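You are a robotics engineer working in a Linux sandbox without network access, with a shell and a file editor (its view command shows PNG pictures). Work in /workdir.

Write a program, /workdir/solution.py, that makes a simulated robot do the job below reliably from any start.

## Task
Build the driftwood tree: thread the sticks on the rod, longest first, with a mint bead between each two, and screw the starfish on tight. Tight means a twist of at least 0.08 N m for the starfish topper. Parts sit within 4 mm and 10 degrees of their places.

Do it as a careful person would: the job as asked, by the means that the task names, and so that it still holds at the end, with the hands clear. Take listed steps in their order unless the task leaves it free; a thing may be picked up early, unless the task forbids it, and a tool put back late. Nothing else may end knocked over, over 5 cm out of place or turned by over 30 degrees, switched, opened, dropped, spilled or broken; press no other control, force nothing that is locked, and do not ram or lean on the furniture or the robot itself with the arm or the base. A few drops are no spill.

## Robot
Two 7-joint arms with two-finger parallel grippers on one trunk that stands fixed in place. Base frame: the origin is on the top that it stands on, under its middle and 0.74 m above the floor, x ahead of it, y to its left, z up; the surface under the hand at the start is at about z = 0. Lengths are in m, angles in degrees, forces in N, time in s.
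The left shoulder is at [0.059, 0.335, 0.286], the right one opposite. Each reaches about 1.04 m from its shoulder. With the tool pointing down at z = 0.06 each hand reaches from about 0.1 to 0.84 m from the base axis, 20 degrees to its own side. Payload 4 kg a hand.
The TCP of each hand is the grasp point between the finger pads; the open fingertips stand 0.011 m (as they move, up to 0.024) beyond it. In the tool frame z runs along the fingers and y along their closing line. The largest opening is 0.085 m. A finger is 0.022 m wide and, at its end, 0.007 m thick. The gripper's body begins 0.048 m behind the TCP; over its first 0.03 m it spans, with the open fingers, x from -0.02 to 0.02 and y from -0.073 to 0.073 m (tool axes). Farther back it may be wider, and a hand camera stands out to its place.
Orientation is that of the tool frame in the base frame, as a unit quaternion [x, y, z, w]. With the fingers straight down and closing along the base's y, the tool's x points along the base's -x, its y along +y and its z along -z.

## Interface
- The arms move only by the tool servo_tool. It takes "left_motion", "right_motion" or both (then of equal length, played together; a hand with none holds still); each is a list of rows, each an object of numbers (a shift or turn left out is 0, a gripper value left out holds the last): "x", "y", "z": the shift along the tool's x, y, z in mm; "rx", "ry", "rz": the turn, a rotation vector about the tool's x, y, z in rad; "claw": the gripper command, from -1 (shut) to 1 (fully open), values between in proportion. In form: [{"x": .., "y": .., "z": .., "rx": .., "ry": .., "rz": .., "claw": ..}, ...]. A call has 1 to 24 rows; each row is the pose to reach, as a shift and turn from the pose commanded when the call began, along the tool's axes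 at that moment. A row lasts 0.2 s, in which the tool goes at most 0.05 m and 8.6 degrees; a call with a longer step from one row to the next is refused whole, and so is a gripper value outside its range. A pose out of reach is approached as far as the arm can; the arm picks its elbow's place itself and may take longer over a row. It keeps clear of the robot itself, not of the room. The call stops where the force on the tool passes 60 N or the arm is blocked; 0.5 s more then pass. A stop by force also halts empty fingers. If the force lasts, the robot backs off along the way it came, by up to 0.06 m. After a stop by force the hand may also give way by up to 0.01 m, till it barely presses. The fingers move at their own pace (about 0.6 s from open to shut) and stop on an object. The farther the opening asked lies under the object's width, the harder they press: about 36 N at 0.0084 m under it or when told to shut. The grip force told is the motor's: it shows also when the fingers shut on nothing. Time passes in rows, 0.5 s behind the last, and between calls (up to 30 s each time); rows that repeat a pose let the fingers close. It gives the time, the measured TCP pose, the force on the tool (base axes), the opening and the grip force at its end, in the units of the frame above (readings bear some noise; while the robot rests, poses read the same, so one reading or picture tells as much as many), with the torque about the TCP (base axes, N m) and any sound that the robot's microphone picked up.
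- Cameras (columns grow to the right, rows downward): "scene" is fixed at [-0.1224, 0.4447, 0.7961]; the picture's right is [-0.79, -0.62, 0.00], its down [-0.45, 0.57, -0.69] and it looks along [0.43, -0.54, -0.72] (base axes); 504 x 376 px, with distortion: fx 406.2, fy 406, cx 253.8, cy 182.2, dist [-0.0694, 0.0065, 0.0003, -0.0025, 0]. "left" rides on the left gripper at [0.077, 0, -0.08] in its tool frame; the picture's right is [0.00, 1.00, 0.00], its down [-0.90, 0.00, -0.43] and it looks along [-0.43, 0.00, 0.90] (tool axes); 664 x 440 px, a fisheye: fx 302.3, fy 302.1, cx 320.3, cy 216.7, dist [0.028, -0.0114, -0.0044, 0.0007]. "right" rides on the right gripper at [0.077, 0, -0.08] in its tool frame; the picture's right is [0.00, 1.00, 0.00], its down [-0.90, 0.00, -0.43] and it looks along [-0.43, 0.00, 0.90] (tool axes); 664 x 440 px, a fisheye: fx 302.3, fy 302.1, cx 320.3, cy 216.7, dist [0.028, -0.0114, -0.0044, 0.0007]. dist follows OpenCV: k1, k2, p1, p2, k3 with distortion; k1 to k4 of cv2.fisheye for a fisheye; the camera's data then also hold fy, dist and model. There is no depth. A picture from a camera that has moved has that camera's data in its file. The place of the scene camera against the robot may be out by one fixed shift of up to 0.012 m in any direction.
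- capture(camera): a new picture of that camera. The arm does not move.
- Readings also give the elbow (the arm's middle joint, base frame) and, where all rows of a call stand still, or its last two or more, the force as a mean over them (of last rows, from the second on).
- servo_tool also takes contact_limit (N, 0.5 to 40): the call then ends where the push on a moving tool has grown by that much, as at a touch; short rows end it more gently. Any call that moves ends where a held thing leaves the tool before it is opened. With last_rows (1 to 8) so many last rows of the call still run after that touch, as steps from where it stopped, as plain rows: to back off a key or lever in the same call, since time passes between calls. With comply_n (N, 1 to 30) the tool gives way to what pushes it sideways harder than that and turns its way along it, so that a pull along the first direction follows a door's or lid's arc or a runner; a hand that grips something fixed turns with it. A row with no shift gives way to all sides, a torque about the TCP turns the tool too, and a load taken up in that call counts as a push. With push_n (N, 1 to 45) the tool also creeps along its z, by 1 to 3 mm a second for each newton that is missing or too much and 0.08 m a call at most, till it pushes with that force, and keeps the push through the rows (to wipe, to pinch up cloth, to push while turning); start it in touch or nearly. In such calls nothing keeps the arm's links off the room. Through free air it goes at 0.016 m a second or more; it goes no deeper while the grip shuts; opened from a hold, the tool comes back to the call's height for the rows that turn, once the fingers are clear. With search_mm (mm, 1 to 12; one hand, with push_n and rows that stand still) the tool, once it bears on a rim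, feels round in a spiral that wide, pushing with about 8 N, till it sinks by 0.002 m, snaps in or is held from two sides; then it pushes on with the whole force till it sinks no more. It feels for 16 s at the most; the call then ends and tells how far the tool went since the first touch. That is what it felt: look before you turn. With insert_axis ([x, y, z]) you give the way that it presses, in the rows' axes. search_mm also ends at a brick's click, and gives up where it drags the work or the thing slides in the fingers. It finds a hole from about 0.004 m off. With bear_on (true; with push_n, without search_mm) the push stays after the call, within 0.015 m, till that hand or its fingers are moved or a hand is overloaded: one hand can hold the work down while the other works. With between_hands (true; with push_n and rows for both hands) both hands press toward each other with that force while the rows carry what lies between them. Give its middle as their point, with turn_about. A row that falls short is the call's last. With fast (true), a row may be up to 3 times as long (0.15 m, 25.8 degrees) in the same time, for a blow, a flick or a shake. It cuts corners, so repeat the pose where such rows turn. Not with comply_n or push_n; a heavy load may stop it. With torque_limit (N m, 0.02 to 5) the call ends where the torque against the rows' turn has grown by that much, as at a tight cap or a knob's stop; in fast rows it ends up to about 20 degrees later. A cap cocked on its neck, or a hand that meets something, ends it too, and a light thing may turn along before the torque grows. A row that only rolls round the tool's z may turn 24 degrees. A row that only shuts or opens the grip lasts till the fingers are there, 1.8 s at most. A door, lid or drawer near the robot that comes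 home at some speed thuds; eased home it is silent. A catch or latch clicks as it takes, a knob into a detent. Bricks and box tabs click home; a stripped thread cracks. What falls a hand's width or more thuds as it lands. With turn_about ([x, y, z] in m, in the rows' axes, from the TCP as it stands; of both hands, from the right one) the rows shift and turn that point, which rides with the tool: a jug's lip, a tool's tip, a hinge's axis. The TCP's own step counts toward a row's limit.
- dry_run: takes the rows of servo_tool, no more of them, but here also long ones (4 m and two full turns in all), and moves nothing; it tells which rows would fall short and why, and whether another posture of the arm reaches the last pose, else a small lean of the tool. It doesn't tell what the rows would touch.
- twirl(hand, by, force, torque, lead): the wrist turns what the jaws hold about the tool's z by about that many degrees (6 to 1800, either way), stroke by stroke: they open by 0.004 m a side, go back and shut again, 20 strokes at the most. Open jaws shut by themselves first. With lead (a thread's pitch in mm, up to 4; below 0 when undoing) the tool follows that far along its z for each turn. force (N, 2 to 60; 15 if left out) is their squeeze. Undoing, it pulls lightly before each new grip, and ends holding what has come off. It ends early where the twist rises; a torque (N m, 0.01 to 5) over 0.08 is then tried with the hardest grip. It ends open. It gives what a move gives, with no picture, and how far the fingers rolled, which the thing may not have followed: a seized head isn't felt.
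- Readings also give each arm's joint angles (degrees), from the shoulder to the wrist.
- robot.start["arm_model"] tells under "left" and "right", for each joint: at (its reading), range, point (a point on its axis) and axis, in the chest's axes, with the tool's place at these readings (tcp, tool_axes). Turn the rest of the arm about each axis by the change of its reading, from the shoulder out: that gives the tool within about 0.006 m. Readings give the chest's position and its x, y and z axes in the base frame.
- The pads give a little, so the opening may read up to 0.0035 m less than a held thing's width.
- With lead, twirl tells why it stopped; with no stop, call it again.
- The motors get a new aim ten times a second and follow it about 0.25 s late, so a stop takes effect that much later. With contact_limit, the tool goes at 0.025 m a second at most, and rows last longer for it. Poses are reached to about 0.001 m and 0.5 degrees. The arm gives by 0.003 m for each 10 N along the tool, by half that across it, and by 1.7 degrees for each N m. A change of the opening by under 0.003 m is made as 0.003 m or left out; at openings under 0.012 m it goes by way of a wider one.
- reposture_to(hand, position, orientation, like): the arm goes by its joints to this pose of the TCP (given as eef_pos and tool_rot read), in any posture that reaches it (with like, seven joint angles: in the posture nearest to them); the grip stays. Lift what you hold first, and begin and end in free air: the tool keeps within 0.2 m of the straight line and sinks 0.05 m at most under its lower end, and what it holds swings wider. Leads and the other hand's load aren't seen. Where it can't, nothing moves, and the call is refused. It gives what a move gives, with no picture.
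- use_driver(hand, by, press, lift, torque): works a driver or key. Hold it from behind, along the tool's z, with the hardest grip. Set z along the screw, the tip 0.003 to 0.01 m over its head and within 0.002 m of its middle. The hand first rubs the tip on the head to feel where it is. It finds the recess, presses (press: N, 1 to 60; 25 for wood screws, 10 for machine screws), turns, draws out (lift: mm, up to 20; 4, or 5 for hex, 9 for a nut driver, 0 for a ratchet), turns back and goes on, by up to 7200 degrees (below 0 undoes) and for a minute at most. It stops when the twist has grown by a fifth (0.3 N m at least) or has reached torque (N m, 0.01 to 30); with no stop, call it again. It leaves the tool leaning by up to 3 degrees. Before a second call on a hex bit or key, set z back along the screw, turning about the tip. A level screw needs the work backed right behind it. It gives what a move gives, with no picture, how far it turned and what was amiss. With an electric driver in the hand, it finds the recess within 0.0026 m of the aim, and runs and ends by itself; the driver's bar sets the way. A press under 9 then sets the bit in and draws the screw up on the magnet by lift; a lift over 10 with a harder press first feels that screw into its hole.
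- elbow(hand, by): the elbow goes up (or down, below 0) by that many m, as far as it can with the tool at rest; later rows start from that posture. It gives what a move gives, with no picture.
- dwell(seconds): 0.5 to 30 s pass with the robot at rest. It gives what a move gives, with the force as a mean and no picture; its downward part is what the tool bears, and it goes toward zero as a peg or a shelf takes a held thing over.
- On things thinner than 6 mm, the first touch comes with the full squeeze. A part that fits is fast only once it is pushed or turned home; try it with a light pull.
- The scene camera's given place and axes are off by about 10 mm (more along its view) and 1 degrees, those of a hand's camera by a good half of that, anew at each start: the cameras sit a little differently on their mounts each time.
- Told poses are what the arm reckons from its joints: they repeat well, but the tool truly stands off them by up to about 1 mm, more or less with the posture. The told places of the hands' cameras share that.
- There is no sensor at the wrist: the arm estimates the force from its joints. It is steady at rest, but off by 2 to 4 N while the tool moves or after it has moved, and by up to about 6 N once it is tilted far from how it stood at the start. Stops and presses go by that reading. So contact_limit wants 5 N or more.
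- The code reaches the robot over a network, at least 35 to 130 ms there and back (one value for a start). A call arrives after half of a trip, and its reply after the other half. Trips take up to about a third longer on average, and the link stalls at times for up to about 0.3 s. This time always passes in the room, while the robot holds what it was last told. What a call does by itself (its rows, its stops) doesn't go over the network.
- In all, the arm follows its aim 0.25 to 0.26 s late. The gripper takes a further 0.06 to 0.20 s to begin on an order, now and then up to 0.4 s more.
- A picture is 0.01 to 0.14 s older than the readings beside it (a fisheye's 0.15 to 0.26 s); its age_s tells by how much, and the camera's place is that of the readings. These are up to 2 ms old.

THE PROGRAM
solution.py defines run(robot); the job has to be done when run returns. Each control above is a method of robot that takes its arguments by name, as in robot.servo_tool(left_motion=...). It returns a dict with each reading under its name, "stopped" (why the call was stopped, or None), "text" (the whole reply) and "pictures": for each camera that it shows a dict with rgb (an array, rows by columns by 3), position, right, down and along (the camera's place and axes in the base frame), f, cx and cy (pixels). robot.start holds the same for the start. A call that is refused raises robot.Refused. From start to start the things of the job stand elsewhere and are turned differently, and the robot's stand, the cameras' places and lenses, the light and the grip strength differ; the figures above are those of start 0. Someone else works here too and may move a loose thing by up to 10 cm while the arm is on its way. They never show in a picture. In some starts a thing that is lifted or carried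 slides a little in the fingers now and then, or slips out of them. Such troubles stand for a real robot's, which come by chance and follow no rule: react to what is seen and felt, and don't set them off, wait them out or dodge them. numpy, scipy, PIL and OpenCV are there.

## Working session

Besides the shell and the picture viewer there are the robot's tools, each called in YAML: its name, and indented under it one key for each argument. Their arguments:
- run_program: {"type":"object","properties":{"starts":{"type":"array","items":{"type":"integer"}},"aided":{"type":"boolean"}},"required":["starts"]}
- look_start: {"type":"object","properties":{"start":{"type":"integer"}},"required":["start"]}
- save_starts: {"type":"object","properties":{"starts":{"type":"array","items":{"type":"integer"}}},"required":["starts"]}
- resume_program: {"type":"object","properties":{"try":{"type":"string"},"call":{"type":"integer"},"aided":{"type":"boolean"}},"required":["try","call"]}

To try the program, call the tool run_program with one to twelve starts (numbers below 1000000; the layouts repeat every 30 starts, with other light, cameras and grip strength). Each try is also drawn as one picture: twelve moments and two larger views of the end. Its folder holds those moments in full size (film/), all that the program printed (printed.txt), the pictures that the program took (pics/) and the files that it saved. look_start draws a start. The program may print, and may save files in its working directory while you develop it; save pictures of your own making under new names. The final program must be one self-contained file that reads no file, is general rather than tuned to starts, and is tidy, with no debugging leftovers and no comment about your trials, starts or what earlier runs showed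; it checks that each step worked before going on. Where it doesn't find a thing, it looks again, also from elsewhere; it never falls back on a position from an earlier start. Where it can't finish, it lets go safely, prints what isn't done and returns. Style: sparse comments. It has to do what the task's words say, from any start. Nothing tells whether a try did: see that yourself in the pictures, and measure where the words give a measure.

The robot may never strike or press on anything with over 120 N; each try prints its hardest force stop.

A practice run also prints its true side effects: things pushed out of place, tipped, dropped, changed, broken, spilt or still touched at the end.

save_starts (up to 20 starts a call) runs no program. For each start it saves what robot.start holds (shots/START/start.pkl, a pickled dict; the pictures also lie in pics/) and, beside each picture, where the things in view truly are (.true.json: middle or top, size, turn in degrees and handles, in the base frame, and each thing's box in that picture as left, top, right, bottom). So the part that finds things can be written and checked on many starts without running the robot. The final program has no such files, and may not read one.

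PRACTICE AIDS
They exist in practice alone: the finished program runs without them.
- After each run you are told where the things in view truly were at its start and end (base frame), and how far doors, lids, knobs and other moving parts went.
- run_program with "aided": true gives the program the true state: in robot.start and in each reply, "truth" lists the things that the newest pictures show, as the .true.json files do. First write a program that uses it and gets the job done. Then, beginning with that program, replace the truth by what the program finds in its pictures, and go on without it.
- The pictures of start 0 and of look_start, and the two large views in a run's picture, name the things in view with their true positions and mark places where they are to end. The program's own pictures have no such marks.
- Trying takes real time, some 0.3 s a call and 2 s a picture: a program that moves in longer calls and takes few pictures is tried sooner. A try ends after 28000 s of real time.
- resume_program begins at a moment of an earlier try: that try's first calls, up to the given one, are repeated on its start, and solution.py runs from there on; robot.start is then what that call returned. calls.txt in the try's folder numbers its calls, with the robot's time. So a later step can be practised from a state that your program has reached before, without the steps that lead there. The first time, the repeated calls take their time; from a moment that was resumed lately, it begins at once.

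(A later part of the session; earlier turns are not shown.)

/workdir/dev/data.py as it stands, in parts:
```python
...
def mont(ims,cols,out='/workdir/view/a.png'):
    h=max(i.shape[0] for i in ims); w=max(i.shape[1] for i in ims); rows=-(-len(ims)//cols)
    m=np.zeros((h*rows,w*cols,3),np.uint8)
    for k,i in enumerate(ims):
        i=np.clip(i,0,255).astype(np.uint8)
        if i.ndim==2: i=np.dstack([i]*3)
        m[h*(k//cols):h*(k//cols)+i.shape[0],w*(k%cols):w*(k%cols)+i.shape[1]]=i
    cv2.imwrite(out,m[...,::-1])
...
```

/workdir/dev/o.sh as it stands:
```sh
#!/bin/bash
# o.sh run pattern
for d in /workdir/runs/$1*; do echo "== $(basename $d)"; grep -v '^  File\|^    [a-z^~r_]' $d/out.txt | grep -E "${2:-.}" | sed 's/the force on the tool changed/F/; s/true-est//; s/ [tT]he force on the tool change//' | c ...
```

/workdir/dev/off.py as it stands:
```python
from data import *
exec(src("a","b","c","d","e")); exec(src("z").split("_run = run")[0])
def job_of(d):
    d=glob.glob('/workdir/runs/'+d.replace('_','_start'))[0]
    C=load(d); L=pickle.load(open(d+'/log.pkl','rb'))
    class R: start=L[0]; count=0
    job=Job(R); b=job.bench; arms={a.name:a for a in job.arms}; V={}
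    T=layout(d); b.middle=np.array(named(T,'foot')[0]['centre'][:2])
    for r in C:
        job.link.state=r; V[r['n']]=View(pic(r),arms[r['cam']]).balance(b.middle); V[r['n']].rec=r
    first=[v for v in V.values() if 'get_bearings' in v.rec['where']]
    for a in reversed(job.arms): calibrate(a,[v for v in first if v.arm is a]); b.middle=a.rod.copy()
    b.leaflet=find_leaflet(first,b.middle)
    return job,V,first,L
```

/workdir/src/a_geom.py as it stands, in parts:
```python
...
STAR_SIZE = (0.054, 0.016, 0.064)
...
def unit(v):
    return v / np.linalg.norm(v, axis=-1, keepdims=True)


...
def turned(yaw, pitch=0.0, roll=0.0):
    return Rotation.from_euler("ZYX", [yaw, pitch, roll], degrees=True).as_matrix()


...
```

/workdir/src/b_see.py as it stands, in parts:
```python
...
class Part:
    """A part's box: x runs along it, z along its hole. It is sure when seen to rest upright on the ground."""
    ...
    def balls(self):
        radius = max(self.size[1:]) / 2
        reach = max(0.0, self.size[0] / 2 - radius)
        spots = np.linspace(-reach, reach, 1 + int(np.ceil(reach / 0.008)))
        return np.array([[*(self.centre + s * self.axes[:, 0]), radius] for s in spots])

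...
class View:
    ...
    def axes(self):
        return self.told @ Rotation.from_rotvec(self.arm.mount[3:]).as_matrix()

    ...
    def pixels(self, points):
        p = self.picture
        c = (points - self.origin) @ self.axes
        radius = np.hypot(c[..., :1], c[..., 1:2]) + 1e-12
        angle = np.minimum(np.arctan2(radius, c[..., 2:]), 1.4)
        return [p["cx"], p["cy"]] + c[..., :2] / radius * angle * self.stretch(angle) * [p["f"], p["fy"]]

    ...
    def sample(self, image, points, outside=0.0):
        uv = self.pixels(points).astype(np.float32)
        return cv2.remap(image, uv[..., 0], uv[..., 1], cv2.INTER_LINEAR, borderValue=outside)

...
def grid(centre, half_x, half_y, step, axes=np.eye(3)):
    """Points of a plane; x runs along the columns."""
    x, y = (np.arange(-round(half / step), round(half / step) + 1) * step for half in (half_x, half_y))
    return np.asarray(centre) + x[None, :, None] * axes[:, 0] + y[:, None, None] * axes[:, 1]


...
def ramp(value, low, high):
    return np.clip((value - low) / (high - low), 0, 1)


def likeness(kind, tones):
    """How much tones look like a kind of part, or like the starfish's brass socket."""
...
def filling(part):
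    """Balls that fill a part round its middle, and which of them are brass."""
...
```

run_program:
  starts: [78,80,62,65]
  aided: true

```text
start 78: the program ran to its end; ended at 962 s after 415 calls; force stops 0; side effects: none; picture: runs/021_start78/film.png
truly, at the start (base frame, m): driftwood stick middle [0.243, 0.245, 0.019], turned -88.0 degrees; mint barrel bead middle [0.308, -0.155, 0.02], turned -90.0 degrees; driftwood stick middle [0.187, -0.185, 0.019], turned -92.0 degrees; mint barrel bead middle [0.308, -0.21, 0.02], turned -90.0 degrees; driftwood stick middle [0.349, 0.227, 0.019], turned -90.0 degrees; mint barrel bead middle [0.308, -0.265, 0.02], turned -90.0 degrees; driftwood stick middle [0.183, 0.23, 0.019], turned -87.0 degrees; mint barrel bead middle [0.363, -0.18, 0.02], turned -90.0 degrees; driftwood stick middle [0.257, -0.196, 0.019], turned -106.0 degrees; mint barrel bead middle [0.363, -0.24, 0.02], turned -90.0 degrees; driftwood stick middle [0.301, 0.18, 0.019], turned -93.0 degrees; starfish topper middle [0.427, 0.076, 0.027], turned -100.0 degrees; driftwood tree leaflet middle [0.528, 0.03, 0.133], turned -90.0 degrees; slate tree foot middle [0.268, 0.03, 0.115], turned -90.0 degrees; driftwood project board middle [0.268, 0.03, 0.011], turned -90.0 degrees
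truly, at the end (base frame, m): driftwood stick middle [0.268, 0.03, 0.059], turned -83.0 degrees; mint barrel bead middle [0.268, 0.031, 0.189], turned -85.0 degrees; driftwood stick middle [0.268, 0.031, 0.087], turned -116.0 degrees; driftwood stick middle [0.269, 0.031, 0.116], turned -71.0 degrees; mint barrel bead middle [0.268, 0.031, 0.16], turned 179.0 degrees; driftwood stick middle [0.269, 0.03, 0.145], turned -104.0 degrees; driftwood stick middle [0.269, 0.031, 0.174], turned -64.0 degrees; mint barrel bead middle [0.268, 0.031, 0.102], turned -83.0 degrees; driftwood stick middle [0.269, 0.031, 0.203], turned -97.0 degrees; starfish topper middle [0.269, 0.03, 0.242], turned -157.0 degrees
  #412 tight 2064.575245849588 1.4933795090233843
The tree is built and the starfish is tight.

start 80: the program ran to its end; ended at 1032 s after 473 calls; force stops 0; side effects: none; picture: runs/021_start80/film.png
truly, at the start (base frame, m): driftwood stick middle [0.293, 0.245, 0.019], turned -88.0 degrees; mint barrel bead middle [0.358, -0.155, 0.02], turned -90.0 degrees; driftwood stick middle [0.237, -0.185, 0.019], turned -92.0 degrees; mint barrel bead middle [0.358, -0.21, 0.02], turned -90.0 degrees; driftwood stick middle [0.409, 0.235, 0.019], turned -93.0 degrees; mint barrel bead middle [0.358, -0.265, 0.02], turned -90.0 degrees; driftwood stick middle [0.216, 0.22, 0.019], turned 61.0 degrees; mint barrel bead middle [0.413, -0.18, 0.02], turned -90.0 degrees; driftwood stick middle [0.298, -0.205, 0.019], turned -86.0 degrees; mint barrel bead middle [0.413, -0.24, 0.02], turned -90.0 degrees; driftwood stick middle [0.348, 0.165, 0.019], turned 110.0 degrees; starfish topper middle [0.48, -0.122, 0.025], turned 79.0 degrees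; driftwood tree leaflet middle [0.583, 0.026, 0.133], turned -90.0 degrees; slate tree foot middle [0.318, 0.03, 0.115], turned -90.0 degrees; driftwood project board middle [0.318, 0.03, 0.011], turned -90.0 degrees
truly, at the end (base frame, m): driftwood stick middle [0.317, 0.029, 0.059], turned -83.0 degrees; mint barrel bead middle [0.317, 0.03, 0.189], turned -92.0 degrees; driftwood stick middle [0.316, 0.031, 0.087], turned -115.0 degrees; driftwood stick middle [0.316, 0.03, 0.116], turned 110.0 degrees; mint barrel bead middle [0.318, 0.03, 0.102], turned -90.0 degrees; driftwood stick middle [0.317, 0.03, 0.145], turned 80.0 degrees; mint barrel bead middle [0.318, 0.03, 0.131], turned -90.0 degrees; driftwood stick middle [0.317, 0.03, 0.174], turned -64.0 degrees; mint barrel bead middle [0.318, 0.031, 0.16], turned -91.0 degrees; driftwood stick middle [0.317, 0.03, 0.203], turned 84.0 degrees; starfish topper middle [0.317, 0.03, 0.242], turned -151.0 degrees
  #470 tight 2056.174660026249 1.2651918213674662
The tree is built and the starfish is tight.

start 62: the program ran to its end; ended at 934 s after 393 calls; force stops 0; side effects: none; picture: runs/021_start62/film.png
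truly, at the start (base frame, m): driftwood stick middle [0.243, 0.295, 0.019], turned -88.0 degrees; mint barrel bead middle [0.308, -0.105, 0.02], turned -90.0 degrees; driftwood stick middle [0.187, -0.135, 0.019], turned -92.0 degrees; mint barrel bead middle [0.3, -0.172, 0.02], turned -142.0 degrees; driftwood stick middle [0.368, 0.261, 0.019], turned 72.0 degrees; mint barrel bead middle [0.308, -0.215, 0.02], turned -90.0 degrees; driftwood stick middle [0.183, 0.28, 0.019], turned -87.0 degrees; mint barrel bead middle [0.353, -0.123, 0.02], turned 102.0 degrees; driftwood stick middle [0.249, -0.164, 0.019], turned -86.0 degrees; mint barrel bead middle [0.369, -0.204, 0.02], turned 31.0 degrees; driftwood stick middle [0.301, 0.23, 0.019], turned -93.0 degrees; starfish topper middle [0.408, 0.054, 0.032], turned 87.0 degrees; driftwood tree leaflet middle [0.528, 0.08, 0.133], turned -90.0 degrees; slate tree foot middle [0.268, 0.08, 0.115], turned -90.0 degrees; driftwood project board middle [0.268, 0.08, 0.011], turned -90.0 degrees
truly, at the end (base frame, m): driftwood stick middle [0.268, 0.08, 0.059], turned -83.0 degrees; driftwood stick middle [0.268, 0.081, 0.087], turned -114.0 degrees; driftwood stick middle [0.27, 0.08, 0.116], turned -70.0 degrees; driftwood stick middle [0.269, 0.079, 0.145], turned -100.0 degrees; driftwood stick middle [0.269, 0.079, 0.174], turned -63.0 degrees; driftwood stick middle [0.269, 0.079, 0.203], turned -96.0 degrees; starfish topper middle [0.269, 0.079, 0.242], turned -155.0 degrees
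  #390 tight 2059.3199617525715 1.1515163822465695
The tree is built and the starfish is tight.

start 65: the program ran to its end; ended at 779 s after 328 calls; force stops 0; side effects: none; picture: runs/021_start65/film.png
truly, at the start (base frame, m): driftwood stick middle [0.243, 0.245, 0.019], turned -88.0 degrees; mint barrel bead middle [0.308, -0.155, 0.02], turned -90.0 degrees; driftwood stick middle [0.187, -0.185, 0.019], turned -92.0 degrees; mint barrel bead middle [0.308, -0.21, 0.02], turned -90.0 degrees; driftwood stick middle [0.359, 0.235, 0.019], turned -93.0 degrees; mint barrel bead middle [0.308, -0.265, 0.02], turned -90.0 degrees; driftwood stick middle [0.183, 0.23, 0.019], turned -87.0 degrees; mint barrel bead middle [0.363, -0.18, 0.02], turned -90.0 degrees; driftwood stick middle [0.248, -0.205, 0.019], turned -86.0 degrees; mint barrel bead middle [0.363, -0.24, 0.02], turned -90.0 degrees; driftwood stick middle [0.301, 0.18, 0.019], turned -93.0 degrees; starfish topper middle [0.319, -0.062, 0.044], turned 4.0 degrees; driftwood tree leaflet middle [0.522, 0.022, 0.133], turned -88.0 degrees; slate tree foot middle [0.268, 0.03, 0.115], turned -90.0 degrees; driftwood project board middle [0.268, 0.03, 0.011], turned -90.0 degrees
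truly, at the end (base frame, m): driftwood stick middle [0.268, 0.03, 0.059], turned -84.0 degrees; mint barrel bead middle [0.269, 0.031, 0.189], turned -91.0 degrees; driftwood stick middle [0.268, 0.031, 0.087], turned -115.0 degrees; mint barrel bead middle [0.269, 0.03, 0.102], turned -94.0 degrees; driftwood stick middle [0.268, 0.03, 0.116], turned 109.0 degrees; driftwood stick middle [0.269, 0.031, 0.145], turned -101.0 degrees; mint barrel bead middle [0.269, 0.03, 0.16], turned -90.0 degrees; driftwood stick middle [0.269, 0.031, 0.174], turned -63.0 degrees; driftwood stick middle [0.269, 0.031, 0.203], turned -96.0 degrees; starfish topper middle [0.269, 0.031, 0.242], turned 20.0 degrees
  #325 tight 2055.212793636667 13.235022237169346
The tree is built and the starfish is tight.
```

```bash
cd /workdir; dev/o.sh 021 'True \[|rim|sunk|TROUBLE|RESCUE|heard|inspected|put|leaflet|search' 230
```

```text
== 021_start62
  #26 RESCUE starfish right [178.  -5.   0.] 0.05435705187993829 roll 0
  #39 put:  [-0.7  1.7 -0.4] yaw 0 tilt 0
  #61 leaflet [-2. -0. -0.] -8
  #75 search [  1.5  -0.7 -74.4] [ 1.4 -0.3 -1.4]
  #95 search [ -0.8   1.3 -91. ] [-2.5 -1.1  1.6]
  #114 search [  1.8  -1.1 -73.6] [ 0.7 -0.6 -1.9]
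  #133 search [ -0.6   0.5 -88.8] [-1.3 -2.2  2.5]
  #154 search [  3.2  -1.6 -64.6] [ 2.3  0.4 -1.2]
  #172 search [ -0.5  -0.7 -88.7] [-2.7 -1.4  2.5]
  #175 RESCUE stick right [-87. -20.   0.] 0.025 roll 0
  #187 put:  [ 0.7  1.6 -0.3] yaw -1 tilt 1
  #210 leaflet [ 0. -1.  0.] 0
  #220 TROUBLE the stick slipped out of the fingers
  #240 leaflet [-0.  1.  0.] -7
  #254 search [ -0.   -1.4 -79.5] [ 0.8 -0.1 -0.1]
  #273 search [  1.2  -0.1 -67. ] [-1.3 -1.7  2.6]
  #344 rim 0.2 sunk 2.9 
  #389 stroke 1935 True [ 267.2   78.7  243.4 -169.9   -0.3   -0.3] [ 0.2 -0.7  1.2] -53.8
== 021_start65
  #24 RESCUE starfish right [-87.  -0.   0.] 0.054357051879938334 roll 0
  #37 put:  [-1.3 -0.6 -0.4] yaw 0 tilt 0
  #59 leaflet [-0. -0. -0.] 0
  #92 search [ -1.    1.5 -84.8] [ 3.1 -0.6  0.4]
  #111 search [ -0.4  -0.2 -68.3] [ 0.3 -0.3  1.7]
  #132 search [ -1.6   1.  -84.2] [ 4.5  0.4 -1.1]
  #171 search [  0.3   1.5 -86.3] [ 0.9  1.4 -1.1]
  #208 search [ -1.4   0.5 -66.6] [ 1.9  0.1 -0.5]
  #259 search [ -1.   -0.5 -21.7] [ 2.9  2.6 -0.4]
  #279 rim 0.4 sunk 3.0 
  #324 stroke 1936 True [ 269.7   31.   243.5 -164.     0.2    0.1] [ 1.8  3.1 -4. ] -48.4
== 021_start78
  #38 inspected:  [-0.1 -0.6 -0.6] yaw -1 tilt 55
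  #38 RESCUE starfish right [175. -30.  10.] 0.03474040362379356 roll 90
  #51 put:  [1.9 0.7 0.1] yaw -1 tilt 86
  #73 leaflet [-1. -0. -0.] 0
  #85 inspected:  [0.3 0.4 0.8] yaw 0 tilt 91
  #85 RESCUE starfish right [-115.   49.   13.] 0.03474040362379358 roll 0
  #96 put:  [ 1.2  1.3 -0.6] yaw -2 tilt 5
  #119 leaflet [ 1. -2.  0.] -4
  #133 search [ 1.6 -0.1 -9.8] [ 2.  -2.4  2.2]
  #135 search [  2.    1.8 -78.9] [ 1.8 -0.7  1.6]
  #154 search [  0.5   0.1 -85.4] [0.9 0.4 0.9]
  #172 search [  1.7   0.6 -86.3] [ 0.2 -3.   2.9]
  #206 search [  1.2   1.6 -81.9] [ 2.8 -0.6  2.2]
  #222 TROUBLE the right hand was stopped: stopped in row 1 (right hand): the held thing left the tool; the commanded pose is now the measured one
  #245 leaflet [-1.  2.  0.] -2
  #276 search [ -0.2   0.6 -79.1] [ 2.4 -0.5  8.8]
  #294 search [  0.2   1.6 -67.3] [ 1.8 -0.4  0.8]
  #329 search [  0.3   1.6 -38.9] [ 0.2 -1.2  2.9]
  #345 search [  0.8   0.7 -22.1] [ 0.8 -1.6  2.7]
  #366 rim -0.5 sunk 2.7 
  #411 stroke 1937 True [ 268.    30.2  243.4 -172.3   -0.1    0. ] [-0.4 -0.4  0.2] -56.8
== 021_start80
  #40 inspected:  [-0.3 -0.6 -0.5] yaw -1 tilt 53
  #40 RESCUE starfish right [ -2.  34. -14.] 0.03474040362379355 roll 90
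  #53 put:  [ 0.4  1.  -3. ] yaw 1 tilt 90
  #77 leaflet [-1.  2.  0.] -5
  #89 inspected:  [-0.2 -0.2  1.8] yaw 0 tilt 91
  #89 RESCUE starfish right [-81.  44. -11.] 0.0543570518799383 roll 0
  #100 put:  [ 1.5 -1.6 -0.6] yaw -3 tilt 5
  #122 leaflet [ 1.  0. -0.] 0
  #122 TROUBLE the next starfish is not in view
  #142 leaflet [-1. -5.  0.] -1
  #142 TROUBLE no hand can get at the stick
  #162 leaflet [ 0.  7. -0.] 6
  #162 TROUBLE no hand can get at the stick
  #183 leaflet [ 0. -5.  0.] -10
  #234 search [  0.8  -0.3 -82.8] [ 0.8 -0.6  0.1]
  #274 search [  1.6   0.  -86.7] [ 0.2 -0.9  1.3]
  #382 TROUBLE the next starfish is not in view
  #402 leaflet [-0.  2.  0.] 6
  #420 rim 0.5 sunk 3.2 
  #469 stroke 2040 True [ 317.8   30.   243.8 -165.4    0.     0.1] [1.1 0.8 1.9] -64.0
```

View /workdir/runs/021_start80/film.png

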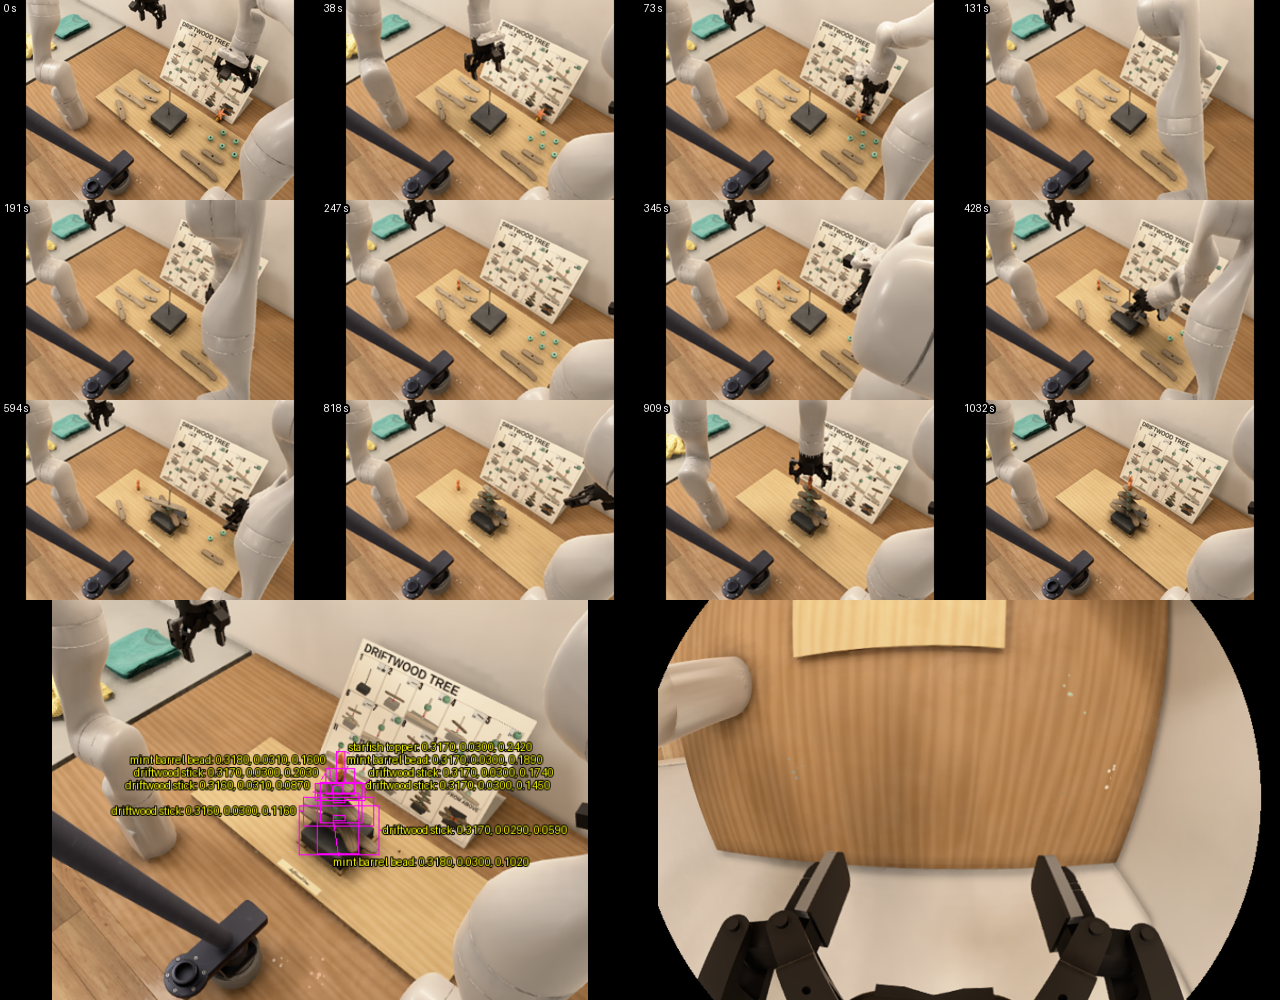

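```bash
cd /workdir; dev/o.sh 021_start80 'stock|fit|TROUBLE|PLAN' 260 | head -40; python3 dev/lg.py runs/021_start62 213 221 0.115 | cut -c1-240; dev/o.sh 021_start62 '#2[01234]'
```

```text
== 021_start80
  fit starfish [ 479.4 -122.1   21.9] [ 89. -10.  73.] False misfit 0.31
  #26 stock bea22(39,-184) bea22(39,-240) bea22(94,-209) bea22(39,-294) bea22(94,-269) sta54(162,-151,T73) sti65(30,135) sti90(-20,-234) sti115(-101,190) sti140(90,204) sti165(-80,-215) sti190(-24,214)
  fit starfish [ 478.8 -123.2   25.5] [80. 16. 58.] False misfit 0.21
  #44 misfit 0.32 [0.  1.1 0. ]
  fit starfish [ 418.  -108.9   16.3] [-179.  -10.   98.] False misfit 0.35
  #77 stock bea22(94,-269) bea22(39,-239) bea22(94,-210) bea22(39,-295) bea22(39,-185) sta54(100,-138,T97) sti65(30,135) sti90(-20,-235) sti115(-101,190) sti140(90,205) sti165(-80,-214) sti190(-24,215)
  fit starfish [ 418.1 -109.    18.2] [-179.  -13.   95.] False misfit 0.22
  #92 misfit 0.12 [ 0.8 -1.   0. ]
  fit starfish [355.7 249.   44. ] [43.  0.  0.] True misfit 0.60
  #122 stock bea22(93,-209) bea22(38,-239) bea22(38,-294) bea22(93,-270) bea22(38,-185) sti65(30,134) sti90(-20,-234) sti115(-101,190) sti140(90,204) sti165(-80,-214) sti190(-24,215)
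  #122 TROUBLE the next starfish is not in view
  fit starfish [355.  248.4  44. ] [39.  0.  0.] True misfit 0.58
  #142 stock bea22(38,-239) bea22(38,-294) bea22(92,-270) bea22(92,-210) bea22(38,-185) sta54(37,218) sti65(30,134) sti90(-21,-235) sti115(-101,190) sti140(89,204) sti165(-81,-214) sti190(-24,215)
  #142 TROUBLE no hand can get at the stick
  fit starfish [355.2 248.9  44. ] [43.  0.  0.] True misfit 0.46
  #162 stock bea22(93,-210) bea22(93,-270) bea22(38,-240) bea22(38,-185) bea22(38,-295) sta54(37,219) sti65(30,135) sti90(-21,-234) sti115(-101,190) sti140(90,204) sti165(-81,-214) sti190(-24,215)
  #162 TROUBLE no hand can get at the stick
  fit starfish [355.1 248.7  44. ] [39.  0.  0.] True misfit 0.69
  #183 stock bea22(38,-239) bea22(37,-294) bea22(93,-210) bea22(93,-269) bea22(38,-185) sti65(30,135) sti90(-21,-234) sti115(-101,190) sti140(90,205) sti165(-81,-215) sti190(-24,215)
  #183 PLAN 0 stick 4.65 left [93. 36. 98.] 347.0
  #200 PLAN 1 bead 6.14 right [105.  36. 105.] 390.0
  #218 PLAN 2 stick 4.63 left [ -91.   36. -114.] 431.0
  #238 PLAN 3 bead 6.14 right [90. 36. 90.] 485.5
  #257 PLAN 4 stick 5.36 left [-92.  26. 110.] 529.2
  #278 PLAN 5 bead 6.24 right [105.  26. 105.] 582.5
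  #296 PLAN 6 stick 5.11 left [62. 36. 80.] 621.1
  #314 PLAN 7 bead 6.24 right [105.  26. 105.] 658.3
  #332 PLAN 8 stick 6.19 right [-85.  12. -62.] 695.2
  #349 PLAN 9 bead 6.38 right [120.  12. 120.] 728.9
  #366 PLAN 10 stick 5.73 right [-71.  12. -96.] 761.7
  #382 TROUBLE the next starfish is not in view
  fit starfish [354.1 249.2  44. ] [33.  0.  0.] True misfit 0.44
  #402 stock sta54(36,219)
  #402 PLAN 11 starfish 5.51 left [-147.   -0.   90.] 818.5
  #406 misfit 0.09 [-0.1  0.4  0. ]
213 servo pick/travel/follow l t503.7 n7 [367.1 352.6 108.8] [89 26  0] w39.3 F[1.8, 0.8, -1.6]  T[0.368, 0.36, 0.019] -91.0 0
214 captu bring_to_rod/pick/find_again T[0.368, 0.36, 0.019] -91.0 0
215 servo <genexpr>/line/follow l t507.0 n7 [366.5 352.6  59.4] [90 26  0] w39.3 F[0.7, 0.0, -0.6]  T[0.368, 0.36, 0.019] -91.0 0
216 servo <genexpr>/line/follow l t508.4 n4 [365.7 352.5  44.3] [90 26  0] w39.3 F[0.7, -0.5, -1.5]  T[0.368, 0.36, 0.019] -91.0 0
217 servo <genexpr>/line/follow l t509.9 n4 [365.7 352.9  39.7] [90 26  0] w39.3 F[0.9, -0.4, -0.9]  T[0.368, 0.36, 0.019] -91.0 0
218 captu add_layer/bring_to_rod/pick T[0.368, 0.36, 0.019] -91.0 0
219 servo bring_to_rod/pick/shut l t512.0 n2 [365.7 352.7  39.8] [90 26  0] w24.1 F[0.9, -0.6, -0.9]  T[0.366, 0.36, 0.019] -91.0 0
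220 servo pick/line/follow l t513.4 n5 [367.  352.1  95.2] [89 26  0] w0.0 F[1.6, 0.2, -1.7] stopped in row 5 (left hand): the held thing left the tool; the commanded pose is now the   T[0.366, 0.359, 0.019] -91.0 0
221 servo survey/travel/follow l t515.8 n9 [321.1 235.3 318.5] [ 90 -20   0] w0.0 F[-0.1, 0.0, -0.2]  T[0.366, 0.359, 0.019] -91.0 0
== 021_start62
  #210 leaflet [ 0. -1.  0.] 0
  #210 stock bea22(86,-203) bea22(41,-185) sta54(99,-142) sti65(33,149) sti90(-17,-245) sti115(99,279)
  #210 PLAN 6 stick 6.13 left [90. 26. 80.] 491.3
  #214 found:  [ 0.1 -1.   0.5] yaw -1 tilt 0
  #219 shut 0.0241 [-0.4 -0.   0.4]
  #220 held:  [ -0.2   1.8 -55. ] yaw -1 tilt 0
  #220 TROUBLE the stick slipped out of the fingers
  #240 leaflet [-0.  1.  0.] -7
  #240 stock bea22(86,-203) bea22(41,-186) sta54(99,-142) sti65(33,150) sti90(-17,-245) sti115(98,278)
  #240 PLAN 6 stick 6.13 left [90. 26. 80.] 538.3
  #244 found:  [ 0.4 -0.1  0.5] yaw 0 tilt 0
  #249 shut 0.0241 [-0.  -0.6  0.2]
```

```bash
cd /workdir/dev; cat > t12.py <<'EOF'
from off import *
job,V,first,L=job_of('021_80'); b=job.bench
p=Part('starfish',np.array([.3545,.249,.044]),turned(33),STAR_SIZE); ims=[]
for n,v in V.items():
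    if 100<n<184 and v.arm.name=='left':
        u,w=v.pixels(p.centre).astype(int); s=np.s_[max(0,w-35):w+35,max(0,u-35):u+35]
        a=np.array(v.picture['rgb'])[s]; l=np.dstack([likeness('starfish',v.tones)[s],likeness('socket',v.tones)[s],0*a[...,0]])
        ims.append(cv2.resize(np.vstack([a,(255*l).astype(np.uint8)]),(140,280),interpolation=cv2.INTER_NEAREST))
        print(n,np.round(v.tones[s][...,1].max(),2),np.round(v.arm.board_tone,2))
mont(ims,6)
EOF
python3 t12.py
```

```text
106 0.46 [ 5.25  0.15 -0.35]
109 0.41 [ 5.25  0.15 -0.35]
112 0.33 [ 5.25  0.15 -0.35]
126 0.45 [ 5.25  0.15 -0.35]
129 0.4 [ 5.25  0.15 -0.35]
132 0.38 [ 5.25  0.15 -0.35]
146 0.41 [ 5.25  0.15 -0.35]
149 0.34 [ 5.25  0.15 -0.35]
152 0.43 [ 5.25  0.15 -0.35]
166 0.44 [ 5.25  0.15 -0.35]
169 0.34 [ 5.25  0.15 -0.35]
172 0.44 [ 5.25  0.15 -0.35]
```

View /workdir/view/a.png

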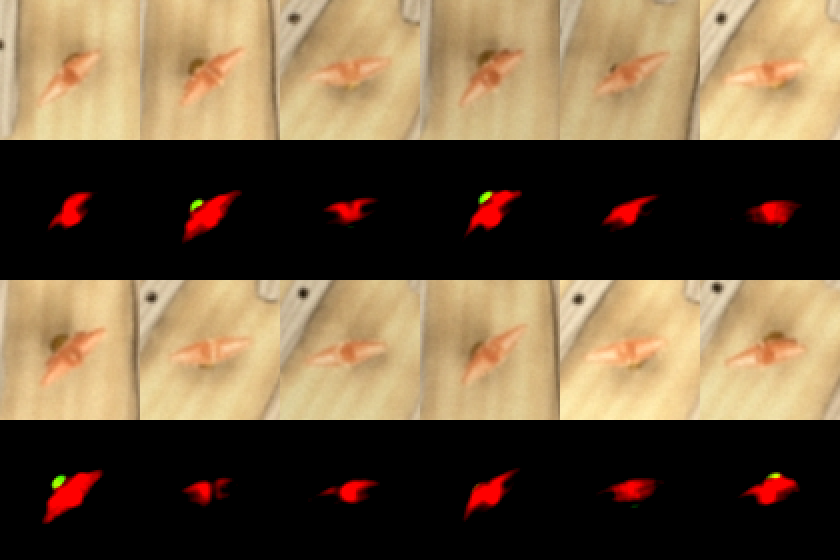

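```bash
cd /workdir/dev; cat > t13.py <<'EOF'
from off import *
np.set_printoptions(suppress=True,linewidth=200,precision=2)
for d in sys.argv[1:]:
    dd=glob.glob('/workdir/runs/'+d.replace('_','_start'))[0]
    job,V,first,L=job_of(d); b=job.bench; S=[];K=[];G=[]
    for n,v in V.items():
        for t in v.rec['truth']:
            if 'star' in t['name'] and t['tilt']<2 and t['centre'][2]<0.05:
                p=Part('starfish',np.array(t['centre']),turned(t['yaw']),STAR_SIZE); balls,sock=filling(p); balls=balls[~sock&(balls[:,3]>2.5)]
                pts=(p.centre+balls[:,:3]@p.axes.T)[None]
                if v.sample(v.unhidden,pts).min()>.99 and unit(v.origin-p.centre)[2]>0.75: S.append(v.sample(v.tones,pts)[0])
            if 'stick' in t['name'] and t['centre'][2]<0.021:
                pts=grid(np.array(t['centre'])+[0,0,.005],t['size'][0]/2,0.016,0.004,turned(t['yaw']))
                if v.sample(v.unhidden,pts).min()>.99 and unit(v.origin-pts[0,0])[2]>0.75: K.append(v.sample(v.tones,pts).reshape(-1,3))
        for s in (1,-1):
            pts=grid([b.middle[0],b.middle[1]+s*.4,0],0.1,0.04,0.008); G.append(v.sample(v.tones,pts)[(v.sample(v.unhidden,pts)>.99)&(unit(v.origin-pts)[...,2]>.75)])
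    S,K,G=map(np.concatenate,(S or [np.zeros((1,3))],K,G))
    out=[]
    for k,lo,hi in ((0,.13,.3),(.5,.15,.28),(.8,.16,.28),(1,.17,.29)):
        f=lambda X: ramp(X[:,1]+k*np.clip(X[:,2],0,0.2),lo,hi).mean()
        out.append('%.2f %.3f %.3f'%(f(S),f(K),f(G)))
    print(d,' | '.join(out),'pale',S[S[:,1]<0.2].mean(0) if (S[:,1]<0.2).any() else '', 'table',np.median(G,0),'stick',np.median(K,0),flush=True)
EOF
timeout 550 python3 t13.py 021_80 021_78 021_62 021_65 019_61 019_63 018_69 018_75 017_64 017_66
```

```text
Traceback (most recent call last):
  File "/workdir/dev/t13.py", line 3, in <module>
    for d in sys.argv[1:]:
             ^^^
NameError: name 'sys' is not defined. Did you forget to import 'sys'?
```

```bash
cd /workdir/dev; sed -i '1s/^/import sys\n/' off.py; timeout 550 python3 t13.py 021_80 021_78 021_62 021_65 019_61 019_63 018_69 018_75
```

```text
Traceback (most recent call last):
  File "/workdir/dev/t13.py", line 11, in <module>
    if v.sample(v.unhidden,pts).min()>.99 and unit(v.origin-p.centre)[2]>0.75: S.append(v.sample(v.tones,pts)[0])
       ~~~~~~~~^^^^^^^^^^^^^^^^
  File "<string>", line 254, in sample
cv2.error: OpenCV(4.12.0) /io/opencv/modules/imgproc/src/imgwarp.cpp:1703: error: (-215:Assertion failed) !_map1.empty() in function 'remap'
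```

```bash
cd /workdir/dev; sed -i 's/>2.5)/>0.0025)/' t13.py; timeout 550 python3 t13.py 021_80 021_78 021_62 021_65 019_61 019_63 018_69 018_75
```

```text
021_80 0.63 0.000 0.035 | 0.64 0.000 0.009 | 0.64 0.000 0.003 | 0.61 0.000 0.001 pale [0.02 0.14 0.02] table [-0.24  0.12 -0.06] stick [-0.11  0.01  0.07]
021_78 0.93 0.000 0.003 | 0.95 0.000 0.000 | 0.94 0.000 0.000 | 0.92 0.000 0.000 pale  table [-0.26  0.09 -0.05] stick [-0.13 -0.02  0.08]
021_62 0.96 0.000 0.002 | 0.97 0.000 0.000 | 0.97 0.000 0.000 | 0.96 0.000 0.000 pale [-0.45  0.17 -0.04] table [-0.26  0.09 -0.04] stick [-0.14 -0.02  0.08]
021_65 0.91 0.000 0.005 | 0.93 0.000 0.002 | 0.92 0.000 0.001 | 0.90 0.000 0.000 pale [ 0.07  0.18 -0.01] table [-0.26  0.1  -0.05] stick [-0.1  -0.02  0.08]
019_61 0.96 0.000 0.002 | 0.98 0.000 0.000 | 0.98 0.000 0.000 | 0.96 0.000 0.000 pale [-0.18  0.18 -0.04] table [-0.28  0.09 -0.05] stick [-0.16 -0.01  0.08]
019_63 0.86 0.000 0.001 | 0.87 0.000 0.000 | 0.86 0.000 0.000 | 0.84 0.000 0.000 pale [-0.01  0.15 -0.02] table [-0.25  0.1  -0.04] stick [-0.15 -0.    0.07]
018_69 0.94 0.000 0.004 | 0.96 0.000 0.000 | 0.96 0.000 0.000 | 0.94 0.000 0.000 pale [-0.09  0.14  0.02] table [-0.36  0.1  -0.06] stick [-0.15 -0.02  0.08]
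018_75 0.97 0.000 0.005 | 0.98 0.000 0.001 | 0.98 0.000 0.001 | 0.97 0.000 0.000 pale [-0.11  0.15  0.03] table [-0.24  0.08 -0.02] stick [-0.18 -0.01  0.08]
```

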